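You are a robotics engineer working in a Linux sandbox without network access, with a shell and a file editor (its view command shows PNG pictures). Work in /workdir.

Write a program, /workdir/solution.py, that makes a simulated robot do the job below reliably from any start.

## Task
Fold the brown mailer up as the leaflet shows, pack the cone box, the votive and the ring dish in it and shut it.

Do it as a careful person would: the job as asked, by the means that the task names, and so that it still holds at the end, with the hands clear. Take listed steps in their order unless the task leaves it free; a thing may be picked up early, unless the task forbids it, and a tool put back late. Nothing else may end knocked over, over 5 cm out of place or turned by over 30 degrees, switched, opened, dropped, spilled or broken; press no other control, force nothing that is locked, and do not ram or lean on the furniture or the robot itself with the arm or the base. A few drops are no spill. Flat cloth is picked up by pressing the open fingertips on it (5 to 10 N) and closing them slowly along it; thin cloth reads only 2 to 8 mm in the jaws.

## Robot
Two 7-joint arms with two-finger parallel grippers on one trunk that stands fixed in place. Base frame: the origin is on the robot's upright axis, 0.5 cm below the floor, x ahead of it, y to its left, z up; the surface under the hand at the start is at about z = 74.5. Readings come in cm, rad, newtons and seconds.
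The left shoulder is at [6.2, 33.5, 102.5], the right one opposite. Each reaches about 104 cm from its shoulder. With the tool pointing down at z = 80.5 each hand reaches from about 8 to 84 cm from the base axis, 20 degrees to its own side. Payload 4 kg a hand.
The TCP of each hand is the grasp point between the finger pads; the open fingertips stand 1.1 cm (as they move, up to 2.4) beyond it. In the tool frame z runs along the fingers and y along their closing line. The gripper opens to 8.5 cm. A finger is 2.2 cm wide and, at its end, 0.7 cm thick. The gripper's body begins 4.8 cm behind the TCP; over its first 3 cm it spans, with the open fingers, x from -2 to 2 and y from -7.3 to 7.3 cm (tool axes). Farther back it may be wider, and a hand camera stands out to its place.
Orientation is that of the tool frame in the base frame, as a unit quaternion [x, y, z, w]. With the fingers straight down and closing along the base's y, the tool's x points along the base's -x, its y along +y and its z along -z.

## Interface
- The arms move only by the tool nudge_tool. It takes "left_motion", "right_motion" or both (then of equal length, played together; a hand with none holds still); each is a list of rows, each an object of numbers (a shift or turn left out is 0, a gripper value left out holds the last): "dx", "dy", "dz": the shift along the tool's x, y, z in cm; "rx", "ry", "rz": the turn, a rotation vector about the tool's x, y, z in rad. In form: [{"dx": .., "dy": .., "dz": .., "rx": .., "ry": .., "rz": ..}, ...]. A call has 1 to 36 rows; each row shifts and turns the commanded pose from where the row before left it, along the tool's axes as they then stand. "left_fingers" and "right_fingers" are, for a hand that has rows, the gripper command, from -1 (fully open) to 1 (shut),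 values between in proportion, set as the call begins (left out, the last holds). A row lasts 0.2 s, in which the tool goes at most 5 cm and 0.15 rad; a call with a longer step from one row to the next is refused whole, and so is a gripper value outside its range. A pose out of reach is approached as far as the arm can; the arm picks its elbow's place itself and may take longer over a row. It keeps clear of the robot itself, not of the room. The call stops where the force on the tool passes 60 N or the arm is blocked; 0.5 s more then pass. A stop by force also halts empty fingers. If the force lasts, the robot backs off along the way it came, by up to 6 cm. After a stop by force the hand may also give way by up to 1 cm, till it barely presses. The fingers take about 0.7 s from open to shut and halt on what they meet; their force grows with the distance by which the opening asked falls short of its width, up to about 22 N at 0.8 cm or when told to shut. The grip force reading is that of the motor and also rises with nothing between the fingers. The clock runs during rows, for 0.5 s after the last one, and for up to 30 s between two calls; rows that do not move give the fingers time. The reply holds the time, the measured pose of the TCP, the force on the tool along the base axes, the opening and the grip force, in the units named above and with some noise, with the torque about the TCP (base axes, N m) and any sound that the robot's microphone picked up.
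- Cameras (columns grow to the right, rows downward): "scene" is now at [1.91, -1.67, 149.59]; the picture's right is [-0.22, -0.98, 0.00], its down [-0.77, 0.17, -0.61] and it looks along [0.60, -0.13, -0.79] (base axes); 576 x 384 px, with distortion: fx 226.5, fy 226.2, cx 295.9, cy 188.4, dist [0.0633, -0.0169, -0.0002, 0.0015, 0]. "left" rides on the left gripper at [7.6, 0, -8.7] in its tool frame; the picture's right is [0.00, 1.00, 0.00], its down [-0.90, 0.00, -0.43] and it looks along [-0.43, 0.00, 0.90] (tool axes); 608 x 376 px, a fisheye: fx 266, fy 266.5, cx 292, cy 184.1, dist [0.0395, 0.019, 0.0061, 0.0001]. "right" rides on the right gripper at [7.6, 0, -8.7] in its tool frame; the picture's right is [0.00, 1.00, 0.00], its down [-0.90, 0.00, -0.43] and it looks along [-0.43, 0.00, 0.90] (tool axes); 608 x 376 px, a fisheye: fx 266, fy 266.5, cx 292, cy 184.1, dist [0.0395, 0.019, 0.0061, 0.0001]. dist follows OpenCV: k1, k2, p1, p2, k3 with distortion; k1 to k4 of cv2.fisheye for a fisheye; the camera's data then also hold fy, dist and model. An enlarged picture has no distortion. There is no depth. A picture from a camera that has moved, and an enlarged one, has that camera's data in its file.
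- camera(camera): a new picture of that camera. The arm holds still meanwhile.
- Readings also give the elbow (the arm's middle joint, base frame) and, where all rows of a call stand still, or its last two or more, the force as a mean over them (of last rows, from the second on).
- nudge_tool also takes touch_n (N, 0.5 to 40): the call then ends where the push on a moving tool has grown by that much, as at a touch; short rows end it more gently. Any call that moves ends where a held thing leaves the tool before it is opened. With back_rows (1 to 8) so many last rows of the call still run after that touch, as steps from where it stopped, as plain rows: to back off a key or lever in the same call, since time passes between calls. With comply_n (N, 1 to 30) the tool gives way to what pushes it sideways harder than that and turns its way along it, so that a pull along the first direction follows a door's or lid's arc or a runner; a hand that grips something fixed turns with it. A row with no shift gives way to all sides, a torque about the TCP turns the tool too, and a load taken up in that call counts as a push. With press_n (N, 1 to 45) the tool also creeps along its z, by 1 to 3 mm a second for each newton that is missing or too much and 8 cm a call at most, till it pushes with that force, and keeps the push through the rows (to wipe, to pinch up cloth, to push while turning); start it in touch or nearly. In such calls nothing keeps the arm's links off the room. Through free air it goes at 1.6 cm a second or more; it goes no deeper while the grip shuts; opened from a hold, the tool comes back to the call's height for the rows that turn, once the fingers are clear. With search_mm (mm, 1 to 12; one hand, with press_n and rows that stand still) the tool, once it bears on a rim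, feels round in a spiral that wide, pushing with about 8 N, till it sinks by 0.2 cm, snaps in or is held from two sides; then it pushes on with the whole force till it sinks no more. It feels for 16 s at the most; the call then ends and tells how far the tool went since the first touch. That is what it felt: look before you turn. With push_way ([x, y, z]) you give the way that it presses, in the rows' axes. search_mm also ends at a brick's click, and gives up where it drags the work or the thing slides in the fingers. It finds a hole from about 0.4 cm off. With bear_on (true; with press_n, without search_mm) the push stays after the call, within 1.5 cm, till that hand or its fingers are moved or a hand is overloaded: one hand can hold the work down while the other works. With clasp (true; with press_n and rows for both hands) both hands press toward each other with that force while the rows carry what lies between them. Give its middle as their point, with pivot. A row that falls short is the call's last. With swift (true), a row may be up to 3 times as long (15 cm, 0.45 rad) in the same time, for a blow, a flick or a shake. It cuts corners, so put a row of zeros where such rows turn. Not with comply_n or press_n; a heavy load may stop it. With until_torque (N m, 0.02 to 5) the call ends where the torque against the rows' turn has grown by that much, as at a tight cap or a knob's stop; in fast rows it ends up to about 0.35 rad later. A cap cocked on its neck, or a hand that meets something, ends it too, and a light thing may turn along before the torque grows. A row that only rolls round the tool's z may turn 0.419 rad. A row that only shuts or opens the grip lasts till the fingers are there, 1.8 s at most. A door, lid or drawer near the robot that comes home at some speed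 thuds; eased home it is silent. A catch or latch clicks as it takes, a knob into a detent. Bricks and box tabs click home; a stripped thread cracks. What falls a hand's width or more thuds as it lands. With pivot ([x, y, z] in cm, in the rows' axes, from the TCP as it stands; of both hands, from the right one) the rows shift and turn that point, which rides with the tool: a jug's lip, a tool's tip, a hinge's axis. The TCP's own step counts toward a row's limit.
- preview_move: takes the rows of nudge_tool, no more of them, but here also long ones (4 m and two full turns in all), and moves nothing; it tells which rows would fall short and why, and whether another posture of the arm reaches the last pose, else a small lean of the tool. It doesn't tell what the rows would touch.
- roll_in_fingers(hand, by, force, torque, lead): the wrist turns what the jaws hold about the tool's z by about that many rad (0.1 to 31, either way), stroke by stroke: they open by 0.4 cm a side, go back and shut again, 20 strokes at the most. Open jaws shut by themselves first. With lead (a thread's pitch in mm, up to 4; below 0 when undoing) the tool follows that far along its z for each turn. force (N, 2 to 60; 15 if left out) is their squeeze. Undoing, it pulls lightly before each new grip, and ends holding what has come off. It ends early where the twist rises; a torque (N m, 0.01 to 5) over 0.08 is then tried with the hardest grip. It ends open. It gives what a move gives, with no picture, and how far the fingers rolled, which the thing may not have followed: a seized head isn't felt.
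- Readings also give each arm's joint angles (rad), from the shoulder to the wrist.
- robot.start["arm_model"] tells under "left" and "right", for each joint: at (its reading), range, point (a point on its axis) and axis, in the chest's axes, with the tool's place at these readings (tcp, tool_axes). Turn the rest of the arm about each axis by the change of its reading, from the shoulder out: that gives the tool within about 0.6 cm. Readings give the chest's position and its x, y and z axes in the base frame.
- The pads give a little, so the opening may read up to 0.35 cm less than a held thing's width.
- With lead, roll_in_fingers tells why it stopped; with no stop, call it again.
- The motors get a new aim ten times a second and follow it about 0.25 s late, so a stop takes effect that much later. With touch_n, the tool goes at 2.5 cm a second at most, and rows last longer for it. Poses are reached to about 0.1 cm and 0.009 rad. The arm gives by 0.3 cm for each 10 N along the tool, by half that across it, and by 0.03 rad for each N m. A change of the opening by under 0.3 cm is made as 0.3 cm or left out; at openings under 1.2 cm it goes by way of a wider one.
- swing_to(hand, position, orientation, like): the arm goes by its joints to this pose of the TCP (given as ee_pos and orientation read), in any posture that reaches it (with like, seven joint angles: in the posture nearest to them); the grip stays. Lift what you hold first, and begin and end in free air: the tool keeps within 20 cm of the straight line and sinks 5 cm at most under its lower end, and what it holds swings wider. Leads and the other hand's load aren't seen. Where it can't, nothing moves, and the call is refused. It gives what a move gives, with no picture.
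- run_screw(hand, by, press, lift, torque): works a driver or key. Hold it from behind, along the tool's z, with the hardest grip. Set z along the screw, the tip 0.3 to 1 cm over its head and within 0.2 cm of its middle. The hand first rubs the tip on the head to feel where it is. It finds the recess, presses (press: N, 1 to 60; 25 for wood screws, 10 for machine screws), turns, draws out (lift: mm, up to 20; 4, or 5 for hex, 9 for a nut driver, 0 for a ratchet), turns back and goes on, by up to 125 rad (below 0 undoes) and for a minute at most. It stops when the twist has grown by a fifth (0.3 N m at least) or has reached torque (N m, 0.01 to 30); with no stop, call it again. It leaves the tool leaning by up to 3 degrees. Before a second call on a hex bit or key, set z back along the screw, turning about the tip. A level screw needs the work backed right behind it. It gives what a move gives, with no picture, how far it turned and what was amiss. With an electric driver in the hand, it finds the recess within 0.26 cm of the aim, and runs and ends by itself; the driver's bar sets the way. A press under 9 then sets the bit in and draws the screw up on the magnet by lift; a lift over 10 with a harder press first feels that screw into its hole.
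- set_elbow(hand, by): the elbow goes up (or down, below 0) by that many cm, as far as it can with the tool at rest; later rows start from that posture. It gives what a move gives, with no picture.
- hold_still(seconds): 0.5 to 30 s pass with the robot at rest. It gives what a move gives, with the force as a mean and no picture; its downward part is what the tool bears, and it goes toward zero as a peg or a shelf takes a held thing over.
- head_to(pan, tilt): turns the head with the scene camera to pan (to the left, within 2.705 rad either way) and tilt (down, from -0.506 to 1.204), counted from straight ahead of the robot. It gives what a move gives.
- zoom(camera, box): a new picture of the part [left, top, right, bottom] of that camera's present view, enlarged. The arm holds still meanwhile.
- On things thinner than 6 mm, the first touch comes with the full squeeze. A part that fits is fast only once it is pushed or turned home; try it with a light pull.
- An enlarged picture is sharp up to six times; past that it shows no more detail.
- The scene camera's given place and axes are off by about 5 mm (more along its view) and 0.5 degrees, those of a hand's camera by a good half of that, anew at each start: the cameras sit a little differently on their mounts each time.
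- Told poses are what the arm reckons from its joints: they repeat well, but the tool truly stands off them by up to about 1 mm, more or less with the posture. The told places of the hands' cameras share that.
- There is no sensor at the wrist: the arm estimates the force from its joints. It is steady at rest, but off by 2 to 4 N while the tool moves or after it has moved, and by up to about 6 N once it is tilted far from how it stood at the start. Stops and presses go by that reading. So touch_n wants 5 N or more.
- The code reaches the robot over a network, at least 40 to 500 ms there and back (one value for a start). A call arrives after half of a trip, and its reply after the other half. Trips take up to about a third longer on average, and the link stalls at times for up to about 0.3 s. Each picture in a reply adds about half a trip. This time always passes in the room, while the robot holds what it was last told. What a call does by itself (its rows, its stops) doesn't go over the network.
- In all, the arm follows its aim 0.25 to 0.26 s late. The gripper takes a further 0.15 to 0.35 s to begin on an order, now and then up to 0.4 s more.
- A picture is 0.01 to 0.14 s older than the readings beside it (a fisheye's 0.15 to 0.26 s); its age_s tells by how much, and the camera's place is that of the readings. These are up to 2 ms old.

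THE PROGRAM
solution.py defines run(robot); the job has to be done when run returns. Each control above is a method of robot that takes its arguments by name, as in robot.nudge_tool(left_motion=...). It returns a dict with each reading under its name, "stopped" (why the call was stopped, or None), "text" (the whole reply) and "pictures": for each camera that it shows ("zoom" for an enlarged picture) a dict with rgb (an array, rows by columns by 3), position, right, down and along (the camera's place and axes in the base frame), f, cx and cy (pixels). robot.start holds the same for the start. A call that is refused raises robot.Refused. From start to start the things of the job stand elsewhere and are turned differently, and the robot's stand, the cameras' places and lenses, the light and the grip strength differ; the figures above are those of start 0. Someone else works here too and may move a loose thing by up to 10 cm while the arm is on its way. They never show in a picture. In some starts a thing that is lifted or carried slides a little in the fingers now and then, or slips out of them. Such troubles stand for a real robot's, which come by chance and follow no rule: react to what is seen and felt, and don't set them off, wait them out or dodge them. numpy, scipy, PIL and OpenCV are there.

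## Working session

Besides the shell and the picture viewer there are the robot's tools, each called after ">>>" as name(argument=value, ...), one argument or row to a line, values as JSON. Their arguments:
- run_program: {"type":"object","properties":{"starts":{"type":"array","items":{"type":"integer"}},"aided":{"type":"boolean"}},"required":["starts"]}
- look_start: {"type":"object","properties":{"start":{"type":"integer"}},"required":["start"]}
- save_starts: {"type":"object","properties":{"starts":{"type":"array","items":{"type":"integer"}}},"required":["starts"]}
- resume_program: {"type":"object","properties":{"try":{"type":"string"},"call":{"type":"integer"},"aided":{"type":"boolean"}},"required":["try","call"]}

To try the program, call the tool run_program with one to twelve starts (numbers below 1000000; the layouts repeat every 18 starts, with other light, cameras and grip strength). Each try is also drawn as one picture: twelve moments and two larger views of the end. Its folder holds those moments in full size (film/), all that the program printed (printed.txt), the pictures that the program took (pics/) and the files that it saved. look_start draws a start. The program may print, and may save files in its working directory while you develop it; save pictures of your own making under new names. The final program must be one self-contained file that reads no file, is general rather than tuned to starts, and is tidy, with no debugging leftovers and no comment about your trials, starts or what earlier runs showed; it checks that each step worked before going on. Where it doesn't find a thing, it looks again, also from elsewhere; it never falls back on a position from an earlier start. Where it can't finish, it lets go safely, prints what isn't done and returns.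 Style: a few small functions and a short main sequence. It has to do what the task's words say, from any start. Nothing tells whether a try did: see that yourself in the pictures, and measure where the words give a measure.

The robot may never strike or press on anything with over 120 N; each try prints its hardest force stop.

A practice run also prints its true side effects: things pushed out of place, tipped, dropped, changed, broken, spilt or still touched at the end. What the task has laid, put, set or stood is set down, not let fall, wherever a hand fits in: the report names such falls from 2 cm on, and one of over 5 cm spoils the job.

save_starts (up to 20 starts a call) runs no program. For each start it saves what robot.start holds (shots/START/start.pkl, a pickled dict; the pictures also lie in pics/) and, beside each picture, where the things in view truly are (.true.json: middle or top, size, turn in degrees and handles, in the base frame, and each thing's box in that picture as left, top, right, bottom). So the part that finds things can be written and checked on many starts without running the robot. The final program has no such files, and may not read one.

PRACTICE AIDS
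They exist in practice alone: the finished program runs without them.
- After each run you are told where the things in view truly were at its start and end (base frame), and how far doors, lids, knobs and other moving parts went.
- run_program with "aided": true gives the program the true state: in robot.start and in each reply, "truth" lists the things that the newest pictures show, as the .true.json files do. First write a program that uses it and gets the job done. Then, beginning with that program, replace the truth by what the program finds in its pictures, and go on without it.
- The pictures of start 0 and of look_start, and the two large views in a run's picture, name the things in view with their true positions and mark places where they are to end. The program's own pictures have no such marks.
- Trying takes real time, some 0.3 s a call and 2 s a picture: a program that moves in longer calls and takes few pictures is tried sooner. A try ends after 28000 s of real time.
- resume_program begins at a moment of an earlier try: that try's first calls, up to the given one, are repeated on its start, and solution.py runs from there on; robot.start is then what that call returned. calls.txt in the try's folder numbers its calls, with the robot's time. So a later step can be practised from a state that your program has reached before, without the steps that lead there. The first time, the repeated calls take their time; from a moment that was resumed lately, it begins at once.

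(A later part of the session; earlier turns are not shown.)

```bash
cd /workdir; ls dev; wc dev/*.py
```

```text
b
core.py
cv.py
d18
dry.py
dry2.py
e1.py
e2.py
e3.py
e4.py
e5.py
e6.py
e7.py
ed.py
f18
fold.py
fz
hand.py
k
l
lib0.py
m.py
main.py
pack.py
s
see.py
spy.py
t1.py
t10.py
t11.py
t12.py
t2.py
t3.py
t4.py
t5.py
t6.py
t7.py
t8.py
t9.py
top.py
  315  1784 15056 dev/core.py
   16    48   999 dev/cv.py
   79   307  4439 dev/dry.py
   18    91  1275 dev/dry2.py
   31    97  1818 dev/e1.py
   21    58   995 dev/e2.py
   16    42   949 dev/e3.py
   23    64  1133 dev/e4.py
   28   104  1687 dev/e5.py
   23    82  1379 dev/e6.py
   18    60   919 dev/e7.py
   12    51   730 dev/ed.py
  278  1651 11891 dev/fold.py
   18    70   930 dev/hand.py
   91   672  4836 dev/lib0.py
   16    67   886 dev/m.py
  248  1183  9919 dev/main.py
   73   513  3768 dev/pack.py
  169  1104  8789 dev/see.py
   60   736  5950 dev/spy.py
   22    41   772 dev/t1.py
    5    18   203 dev/t10.py
   18    84   686 dev/t11.py
   12    41   390 dev/t12.py
    8    12   276 dev/t2.py
    9    14   326 dev/t3.py
   12    20   351 dev/t4.py
   10    17   327 dev/t5.py
   18    46   946 dev/t6.py
    4    10    97 dev/t7.py
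   12    38   447 dev/t8.py
    2     9    67 dev/t9.py
   15    46   786 dev/top.py
 1700  9180 84022 total
```

```bash
cd /workdir; cat dev/core.py dev/see.py
```

```text
import re
from collections import namedtuple
from contextlib import suppress
from itertools import product

import cv2
import numpy as np
from scipy import ndimage
from scipy.spatial.distance import cdist
from scipy.spatial.transform import Rotation

X, Y, Z = np.eye(3)
SIDE = {"left": 1, "right": -1}
OTHER = {"left": "right", "right": "left"}


class Trouble(Exception):
    """A step could not be done."""


# ---------------------------------------------------------------- poses

def vec(*parts):
    return np.array(parts, float)


def turn(axis, degrees):
    """Rotation matrix about an axis of any length."""
    return Rotation.from_rotvec(np.radians(degrees) * np.asarray(axis) / max(np.linalg.norm(axis), 1e-9)).as_matrix()


def heading(way):
    return np.degrees(np.arctan2(way[1], way[0]))


def tool(spin, u=0.0, v=0.0):
    """Fingers down, spun about the vertical, with the wrist leaning toward u and v (degrees)."""
    return turn(np.cross(Z, [u, v, 0]), np.hypot(u, v)) @ turn(Z, spin) @ np.diag([-1.0, 1, -1])


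def tip_offset(axes, gap, facing=None):
    """From the TCP to the middle of the fingertips, or to their working edge that faces a given way."""
    x, y, _ = (0, 0, 0) if facing is None else np.asarray(facing) @ axes
    edge = (1.1 * np.sign(x), 0) if abs(x) > abs(y) else (0, -gap / 2 * np.sign(y))
    return axes @ vec(*edge, np.sqrt(5.75 ** 2 - (gap / 2 - 0.57) ** 2) - 3.31)


def tips_at(point, axes, gap=0.0, facing=None):
    return np.asarray(point, float) - tip_offset(axes, gap, facing), axes


def shifted(pose, way):
    return pose[0] + way, pose[1]


def carried(frame, pose):
    """A pose that is given within a frame, as seen from outside it."""
    return frame[0] + frame[1] @ pose[0], frame[1] @ pose[1]


def in_steps(path, step):
    """Cuts a path into steps that fit a row."""
    way = [path[0]]
    for (p, R), (q, S) in zip(path, path[1:]):
        r = Rotation.from_matrix(R.T @ S).as_rotvec()
        count = 1 + int(max(np.linalg.norm(q - p) / step, np.linalg.norm(r) / 0.14))
        way += [(p + k * (q - p), R @ Rotation.from_rotvec(k * r).as_matrix()) for k in np.arange(1, count + 1) / count]
    return way


def rows(poses):
    """Rows for nudge_tool that lead from each pose to the next."""
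    steps = [np.r_[R.T @ (q - p), Rotation.from_matrix(R.T @ S).as_rotvec()] for (p, R), (q, S) in zip(poses, poses[1:])]
    return [dict(zip(("dx", "dy", "dz", "rx", "ry", "rz"), step.tolist())) for step in steps]


# ---------------------------------------------------------------- arms

class Arm:
    """Kinematics of one arm in the base frame, for many postures at once."""

    HAND = np.array([(0, 0, -22, 4), (0, 0, -13, 4.2), (5, 2.5, -15, 2.8), (5, -2.5, -15, 2.8), (8, 0, -10, 2.2),
                     (-4, 0, -10, 2.3), (0, 4.8, -6, 2.3), (0, -4.8, -6, 2.3), (0, 0, 0, 2.4)])
    RADII = np.r_[[5.5] * 4, [5] * 4, HAND[:, 3]]
    CORNERS = np.r_[1, 2, 3, 4, 3, 2, 2, 2, 0 * HAND[:, 3]]  # how far the joints' housings may stand out of the balls

    def __init__(self, model, chest):
        self.model, self.chest = {key: np.array(value) for key, value in model.items()}, chest

    def shape(self, joints):
        """Points and axes of the joints, and the tool's position and axes."""
        R, t, points, axes = np.tile(np.eye(3), (len(joints), 1, 1)), self.chest, [], []
        for point, axis, angle in zip(self.model["point"], self.model["axis"], (joints - self.model["at"]).T):
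            points.append(R @ point + t)
            axes.append(R @ axis)
            R = R @ Rotation.from_rotvec(np.outer(angle, axis)).as_matrix()
            t = points[-1] - R @ point
        return np.stack(points, 1), np.stack(axes, 1), R @ self.model["tcp"] + t, R @ self.model["tool_axes"].T

    def solve(self, pose, joints, rounds):
        """Moves postures to a pose by the least joint motion, as the robot does; also gives what they miss it by."""
        for _ in range(rounds):
            points, axes, tcp, R = self.shape(joints)
            miss = np.hstack([(pose[0] - tcp) / 30, Rotation.from_matrix(pose[1] @ R.swapaxes(1, 2)).as_rotvec()])
            J = np.concatenate([np.cross(axes, tcp[:, None] - points) / 30, axes], 2)
            step = (J @ np.linalg.solve(J.swapaxes(1, 2) @ J + 1e-4 * np.eye(6), miss[..., None]))[..., 0]
            joints = joints + step / np.maximum(1, np.abs(step).max(1, keepdims=True) / 0.4)
        return joints, np.linalg.norm(miss, axis=1)

    def balls(self, joints):
        """Middles of balls that cover the arm and the hand."""
        points, _, tcp, R = self.shape(joints)
        limbs = [points[:, a] + k * (points[:, a + 2] - points[:, a]) for a in (1, 3) for k in (0.25, 0.5, 0.75, 1)]
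        return np.concatenate([np.stack(limbs, 1), tcp[:, None] + self.HAND[:, :3] @ R.swapaxes(1, 2)], 1)

    def play(self, joints):
        """How far the joints are from their ends."""
        return np.minimum(joints - self.model["range"][:, 0], self.model["range"][:, 1] - joints).min(1)


class Rig:
    """The robot, driven in the mailer's frame: u toward the lid, v to the left, z up from the table."""

    def __init__(self, robot):
        self.robot, self.state = robot, robot.start
        self.arms = {hand: Arm(robot.start["arm_model"][hand], vec(*robot.start["chest position"])) for hand in SIDE}
        self.origin, self.axes = vec(50, 0, 74.5), np.eye(3)
        self.aim = {hand: self.reading(hand) for hand in SIDE}
        self.holder, self.clicks = None, 0
        self.wall = Y, -100.0
        self.travel = 11.0

    def reading(self, hand):
        return vec(*self.state[hand + "_ee_pos"]), Rotation.from_quat(self.state[hand + "_orientation"]).as_matrix()

    def joints(self, hand):
        return np.array([self.state[hand + "_joint angles"]])

    def to_base(self, pose):
        return carried((self.origin, self.axes), pose)

    def to_frame(self, pose):
        return self.axes.T @ (pose[0] - self.origin), self.axes.T @ pose[1]

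    def pose(self, hand):
        return self.to_frame(self.reading(hand))

    def gap(self, hand):
        return self.state[hand + "_gripper_width"]

    def holds(self, hand, newtons=3.5):
        return self.gap(hand) > 0.12 and self.state[hand + "_grasp_force"] > newtons

    def tip(self, hand, facing=None):
        position, axes = self.pose(hand)
        return position + tip_offset(axes, self.gap(hand), facing)

    def force(self, hand):
        return self.axes.T @ self.state[hand + "_contact_force"]

    def ride(self, hand):
        """From now on the frame goes along with this hand, which holds the mailer."""
        self.holder = hand and (hand, self.tip(hand), self.pose(hand)[1][:, 1])

    def place(self, pose):
        """Sets the frame to the mailer's pose as seen."""
        self.origin, self.axes = pose
        self.ride(self.holder and self.holder[0])

    def take(self, reply):
        self.state = reply
        self.clicks += reply["text"].count("click")
        if self.holder:
            hand, tip, across = self.holder
            self.axes = self.axes @ turn(Z, np.degrees(np.arcsin(np.cross(across, self.pose(hand)[1][:, 1])[2])))
            self.origin[:2] += (self.axes @ (self.tip(hand) - tip))[:2]

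    def go(self, hand, path, step, **options):
        """Runs a hand through poses and gives why it stopped early; card that flicks past the fingers or jolts the holder doesn't count."""
        path = [self.to_base(pose) for pose in path]
        for _ in range(20):
            way = in_steps([self.aim[hand], *path], step)
            self.take(self.robot.nudge_tool(**{hand + "_motion": rows(way[:37])}, **options))
            why = "out of reach" if "out of reach" in self.state["text"] else self.state["stopped"]
            hitch = re.search(rf"row (\d+).*(left the tool|{OTHER[hand]} hand.: the force)", self.state["text"])
            self.aim[hand] = self.reading(hand) if why else way[:37][-1]
            path = way[int(hitch[1]) if hitch else 37:]
            if hitch and self.holder and "force" in hitch[2]:
                self.bear(self.holder[0], 35)
            if not hitch and (why or not path):
                break
        return why

    def move(self, hand, *path, step=4.5, **options):
        why = self.go(hand, path, step, **options)
        if why:
            raise Trouble(f"the {hand} hand was stopped: {why}")

    def touch(self, hand, way, newtons=5.0, step=0.12):
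        """Feels along `way`; tells whether the hand met something."""
        return "force" in (self.go(hand, [shifted(self.to_frame(self.aim[hand]), way)], step, touch_n=newtons) or "")

    def shift(self, hand, way, **options):
        self.move(hand, shifted(self.to_frame(self.aim[hand]), way), **options)

    def rise(self, hand):
        """Draws the hand straight up until its fingertips are at the travelling height."""
        if self.tip(hand)[2] < self.travel - 0.5:
            self.move(hand, self.above(self.pose(hand)))

    def grip(self, hand, gap):
        self.take(self.robot.nudge_tool(**{hand + "_motion": [{"dz": 0.0}], hand + "_fingers": max(-1.0, float(1 - gap / 4.25))}))

    def squeeze(self, hand, first, last, enough):
        """Closes in small steps from one opening toward another; tells whether it was enough."""
        for gap in np.arange(first, last, -0.32):
            self.grip(hand, gap)
            if enough():
                return True
        return False

    def pinch(self, hand):
        self.grip(hand, 0)
        if not self.holds(hand):
            raise Trouble(f"the {hand} hand missed the card")

    def press(self, hand, newtons):
        """Pushes down in small steps until the hand feels this force."""
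        for _ in range(16):
            if np.linalg.norm(self.force(hand)) < newtons:
                self.go(hand, [shifted(self.to_frame(self.aim[hand]), -0.3 * Z)], 0.2)

    def bear(self, hand, newtons):
        """Presses down and keeps doing so; the frame then goes along with this hand."""
        down = self.aim[hand][1].T @ -Z
        self.take(self.robot.nudge_tool(**{hand + "_motion": [{"dz": 0.0}] * 4}, press_n=newtons, bear_on=True, push_way=down.tolist()))
        self.aim[hand] = self.reading(hand)[0] - 0.04 * newtons * Z, self.aim[hand][1]
        self.ride(hand)

    def wait(self, seconds):
        self.take(self.robot.hold_still(seconds=seconds))

    def room(self, hand, joints):
        """How far postures keep from the wall, the robot's trunk and shoulder, the other arm and the joints' ends (cm)."""
        arm, other = self.arms[hand], OTHER[hand]
        balls, others = arm.balls(joints), self.arms[other].balls(self.joints(other))[0]
        (x, y, z), shoulder = balls.transpose(2, 0, 1), arm.model["point"][0]
        gaps = [balls @ self.wall[0] - self.wall[1] - Arm.CORNERS, np.hypot(x + 2, y) - 8, np.maximum(x - 14, z - 90),
                np.where(Arm.RADII < 5, np.hypot(x - shoulder[0], y - shoulder[1]) - 9, np.inf),
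                (cdist(balls.reshape(-1, 3), others) - Arm.RADII).min(1).reshape(x.shape) - 1]
        return np.minimum((np.min(gaps, 0) - Arm.RADII).min(1), 25 * arm.play(joints))

    def route(self, hand, path):
        """The postures by which to swing to a path so that the arm has most room there and along it, and that room."""
        arm, now, here = self.arms[hand], self.joints(hand), self.reading(hand)[0]
        poses = in_steps([self.to_base(pose) for pose in (self.above(path[0]), *path, self.above(path[-1]))], 4.0)
        aim = -SIDE[hand] * np.radians(heading(poses[0][0] - arm.model["point"][1]))
        seeds = vec(aim, 0.6, 0, 1.5, 0, 0.8, 0) + np.random.default_rng(0).uniform(-1, 1, (150, 7)) * (1.2, 0.6, 1.5, 0.5, 2, 1, 3)
        joints = (arm.solve(poses[0], np.vstack([now, seeds]), 25)[0] + np.pi) % (2 * np.pi) - np.pi
        change, route, rooms, bends = joints - now, [], [], []
        cost = np.abs(joints[:, 2] + 0.2) + 0.3 * np.abs(change[:, :6]).max(1) + (joints[:, 5] < 0)
        for k in np.arange(1, 13) / 12:
            position = here + k * (poses[0][0] - here)
            between, miss = arm.solve((position, arm.shape(now + k * change)[3]), now + k * change, 3)
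            upright = arm.balls(between)[..., 2].min(1) > position[2] - 1
            rooms.append(np.where((miss < 0.02) & upright, self.room(hand, between) + max(0, 3 - self.room(hand, now)[0]), -20))
            route.append(between)
        for pose in poses:
            joints, miss = arm.solve(pose, joints, 2)
            rooms.append(np.minimum(self.room(hand, joints), np.where(miss < 0.05, np.inf, -15 * miss)))
            bends.append(np.abs(joints[:, 5]))
        cramp = np.interp(rooms, [-20, -0.2, 0, 2, 7], [99, 20, 7, 2, 0])
        best = np.argmin(cost + cramp.max(0) + cramp.mean(0) + np.interp(np.min(bends, 0), [0, 0.3], [8, 0]))
        stride = 12 // min(4, 1 + int(np.abs(change[best, :6]).max() / 0.5))
        return np.array(route)[stride - 1::stride, best], np.min(rooms, 0)[best]

    def roomy(self, hand, paths, ample=1.0):
        """The first of several paths that leaves the arm ample room, else the best of them."""
        rooms = []
        while len(rooms) < len(paths) and max(rooms, default=0) < ample:
            rooms.append(self.route(hand, paths[len(rooms)])[1])
        return paths[np.argmax(rooms)]

    def above(self, pose):
        return shifted(pose, max(0.0, self.travel - pose[0][2] - tip_offset(pose[1], 0)[2]) * Z)

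    def swing(self, hand, route):
        """Goes through postures by the joints, or by rows where the robot finds no such way."""
        for joints, position, axes in zip(route, *self.arms[hand].shape(route)[2:]):
            try:
                self.take(self.robot.swing_to(hand=hand, position=position.tolist(), like=joints.tolist(),
                                              orientation=Rotation.from_matrix(axes).as_quat().tolist()))
            except self.robot.Refused:
                self.move(hand, self.to_frame((position, axes)))
            self.aim[hand] = self.reading(hand)
            if "left the tool" not in (self.state["stopped"] or "left the tool"):
                raise Trouble(f"the {hand} arm was stopped: {self.state['stopped']}")

    def unwind(self, hand):
        """Brings an arm whose shoulder is bent over backward into the usual posture."""
        now = self.joints(hand)[0]
        if now[1] < 0:
            self.swing(hand, np.linspace(now, [0.1, 0.1, 0, 1.7, 0, 1.35, now[6]], 4)[1:])

    def reach(self, hand, gap, *path):
        """Brings the hand over the work to the first pose of a path, in a posture that suits the rest of it."""
        self.rise(hand)
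        if abs(self.gap(hand) - gap) > 0.15:
            self.grip(hand, gap)
        route, room = self.route(hand, path)
        log('   room %.1f' % room, len(route), route[-1])
        if room < -2:
            raise Trouble(f"the {hand} arm has no room for its next move")
        self.swing(hand, route)
        self.move(hand, self.above(path[0]), path[0])


# ---------------------------------------------------------------- seeing

CAMERAS = "left", "right", "scene"
CARD, TEAL, PURPLE, YELLOW = (0.35, -0.15), (-0.35, 0.12), (0.29, 0.36), (0.38, -0.54)


def mirrored(*half):
    return np.array([(u, -v) for u, v in half] + list(half[::-1]))


def regular(corners, radius):
    angles = np.arange(corners) * 2 * np.pi / corners
    return radius * np.c_[np.cos(angles), np.sin(angles)]


Shape = namedtuple("Shape", "name outline height tint symmetry")
BLANK = Shape("flat mailer", mirrored(
    (-12.3, 1), (-12.3, 9.2), (-12, 12.4), (-10.6, 14.85), (-6.4, 14.85), (-6.4, 15.7), (-5.97, 15.7), (-5.68, 22.2),
    (5.68, 22.2), (5.97, 15.7), (6.4, 15.7), (6.4, 14.85), (10.6, 14.85), (12, 12.4), (12.35, 8.5), (13.2, 10.3),
    (14.8, 11.9), (17.6, 13.6), (21.75, 13.6), (23.65, 8.5), (24.3, 7.95), (28.6, 7.95), (29.8, 6.8)), 0.3, CARD, 360)
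RIGHT_SIDE = Shape("right side", BLANK.outline[4:12], 0.3, CARD, 360)
BOX = Shape("mailer", mirrored((-6.35, 9.73), (6.35, 9.73)), 6.4, CARD, 180)
CONE_BOX = Shape("cone box", mirrored((-2, 3.5), (2, 3.5)), 2.0, TEAL, 180)
VOTIVE = Shape("votive", regular(24, 2.7), 2.2, PURPLE, 30)
RING_DISH = Shape("ring dish", regular(6, 3.1), 1.8, YELLOW, 60)


def tints(picture):
    """Per pixel: the logarithms of red and of blue over green, which shadows leave alone."""
    logs = np.log(cv2.GaussianBlur(np.float32(picture["rgb"]), (0, 0), 0.9) + 4)
    return logs[..., [0, 2]] - logs[..., [1]]


def table_tint(picture):
    """How a camera renders the table, which is the greenest large area in view."""
    pixels = tints(picture).reshape(-1, 2)
    tint = np.median(pixels[pixels @ (2, 1) <= np.percentile(pixels @ (2, 1), 7)], 0)
    for _ in range(3):
        tint = np.median(pixels[np.linalg.norm(pixels - tint, axis=1) < 0.1], 0)
    return tint


class View:
    """A picture as tints less the table's, and its camera with a corrected mount."""

    def __init__(self, camera, picture, mount, table):
        self.camera, self.picture, self.mount, self.tints = camera, picture, mount, tints(picture) - table

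    def place(self):
        axes = np.array([self.picture[key] for key in ("right", "down", "along")]).T
        return self.picture["position"] + axes @ self.mount[:3], axes @ Rotation.from_rotvec(self.mount[3:]).as_matrix()

    def pixels(self, points):
        lens, (position, axes) = self.picture, self.place()
        seen = (points - position) @ axes
        flat = seen[..., :2] / np.maximum(seen[..., 2:], 1e-3)
        radius, k = np.linalg.norm(flat, axis=-1, keepdims=True) + 1e-9, np.r_[lens.get("dist", ()), np.zeros(4)]
        if lens.get("model") == "fisheye":
            flat = flat * np.arctan(radius) / radius * np.polyval([*k[3::-1], 1], np.arctan(radius) ** 2)
        else:
            flat = flat * np.polyval([*k[1::-1], 1], np.minimum(radius, 1.6) ** 2)
        return flat * (lens["f"], lens.get("fy", lens["f"])) + (lens["cx"], lens["cy"])

    def shows(self, points, tint):
        """Per point: near 1 where the picture has this tint, near -1 where it shows the table, else 0."""
        where = np.moveaxis(self.pixels(points), -1, 0)[::-1]
        red, blue = (ndimage.map_coordinates(self.tints[..., i], where, order=1, cval=9) for i in (0, 1))
        size = np.hypot(*tint)
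        along, off = (red * tint[0] + blue * tint[1]) / size, (red * tint[1] - blue * tint[0]) / size
        return np.clip(4 * along / size - 2, -1, 1) * ((np.abs(off) < 0.11) & (along > -0.14) & (along < 2.5 * size))


def placed(outline, pose):
    return pose[0] + np.c_[outline, np.zeros(len(outline))] @ pose[1].T


def grid(cell, z):
    """Points all over the area that the arms reach."""
    x, y = np.mgrid[5:115:cell, -80:80:cell]
    return np.dstack([x, y, 0 * x + z])


def search(views, shape, middle, radius=100.0):
    """The rough pose of a thing on the table round a point, and how well it matches there."""
    cell, lettering = (1.0, 1) if shape is BLANK else (0.45, 5)
    points = grid(cell, middle[2])
    top = sum(ndimage.grey_closing(view.shows(points + 0.7 * shape.height * Z, shape.tint), lettering) for view in views)
    half, found = int(np.linalg.norm(shape.outline, axis=1).max() / cell) + 6, []
    for yaw in range(-shape.symmetry // 2, shape.symmetry // 2, 3):
        corners = placed(shape.outline / cell, (half, turn(Z, yaw)))[:, 1::-1]
        inside = cv2.fillPoly(np.zeros((2 * half + 1,) * 2, np.float32), [np.int32(corners.round())], 1)
        around = cv2.dilate(inside, np.ones((11, 11))) - cv2.dilate(inside, np.ones((3, 3)))
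        within, without = (cv2.filter2D(np.float32(top.clip(-1, 1)), -1, mask / mask.sum()) for mask in (inside, around))
        match = within * (1 - without) / 2 * (np.linalg.norm(points - middle, axis=2) < radius)
        found.append((match.max(), match.argmax(), yaw))
    score, index, yaw = max(found)
    return (points.reshape(-1, 3)[index], turn(Z, yaw)), score


def edges(view, shape, pose, span):
    """Points of a thing's outline that the view shows against the table, the way that they are off, and how far."""
    corners = placed(shape.outline, pose)
    sides = [(a, b - a, int(np.linalg.norm(b - a) / 0.4)) for a, b in zip(corners, np.roll(corners, -1, 0))]
    points = np.array([a + (i + 0.5) / count * side for a, side, count in sides for i in range(count)])
    along = np.array([side / np.linalg.norm(side) for _, side, count in sides for _ in range(count)])
    out, eye = np.cross(along, Z), view.place()[0]
    points[np.sum((points - eye) * out, 1) > 0, 2] += shape.height
    steps = np.arange(-span - 0.5, span + 0.5, 0.04)
    profiles = view.shows(points[:, None] + steps[:, None] * out[:, None], shape.tint)
    contrast = ndimage.correlate1d(profiles, np.sign(np.arange(12, -13, -1)) / 24, mode="constant")
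    normals = np.cross(points - eye, along)
    normals /= np.linalg.norm(normals, axis=1, keepdims=True)
    clear = contrast.max(1) > 0.6
    return points[clear], normals[clear], (steps[contrast.argmax(1)] * np.sum(normals * out, 1))[clear]


class Eyes:
    """The three cameras."""

    def __init__(self, robot):
        self.robot, self.mounts = robot, np.zeros((3, 6))
        self.tables = {camera: table_tint(robot.start["pictures"][camera]) for camera in CAMERAS}
        self.first = [self.view(camera, robot.start["pictures"][camera]) for camera in CAMERAS]

    def view(self, camera, picture):
        return View(camera, picture, self.mounts[CAMERAS.index(camera)], self.tables[camera])

    def look(self, *cameras):
        return [self.view(camera, self.robot.camera(camera=camera)["pictures"][camera]) for camera in cameras or CAMERAS]

    def fit(self, views, shape, pose, mounts=False):
        """Refines a pose by the outline, on request also the cameras' mounts; counts the points that agree."""
        doubt = np.r_[10, 10, 1, mounts * np.kron([1, 1, 2], [0.25] * 3 + [0.004] * 3)]
        for span in (2, 1.2, 0.6, 0.6):
            lines, offs = [], []
            for view in views:
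                (points, normals, off), (eye, axes) = edges(view, shape, pose, span), view.place()
                by_mount = np.kron(np.array(CAMERAS) == view.camera, np.c_[normals @ axes, np.cross(points - eye, normals) @ axes])
                lines += [np.c_[normals[:, :2], np.cross(points - pose[0], normals)[:, 2], -by_mount] * doubt]
                offs += [off]
            lines, offs, step = np.vstack(lines), np.concatenate(offs), np.zeros(len(doubt))
            for scale in np.geomspace(span, 0.12, 6):
                weighted = lines.T / (1 + ((offs - lines @ step) / scale) ** 2)
                step = np.linalg.solve(weighted @ lines + 0.3 * np.eye(len(doubt)), weighted @ offs)
            change = step * doubt
            pose = pose[0] + vec(*change[:2], 0), turn(Z, np.degrees(change[2])) @ pose[1]
            self.mounts += change[3:].reshape(3, 6)
        return pose, np.sum(np.abs(offs - lines @ step) < 0.15)

    def best_fit(self, views, shape, guesses):
        return max((self.fit(views, shape, guess) for guess in guesses), key=lambda fit: fit[1])[0]


def bare(views, points):
    """Per point: whether any view shows the bare table there."""
    return np.min([view.shows(points, CARD) for view in views], 0) < -0.9


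def find_wall(views, table):
    """The room's wall as normal and offset: it runs along the table's right edge."""
    points = grid(0.5, table)
    green, found = points[ndimage.binary_opening(bare(views, points), iterations=6)], []
    for yaw in range(-45, 46):
        distance = green @ turn(Z, yaw)[:, 1]
        found.append((np.sum(np.exp((distance.min() - distance) / 1.5)), yaw, distance.min()))
    _, yaw, offset = max(found)
    return turn(Z, yaw)[:, 1], offset - 1
```

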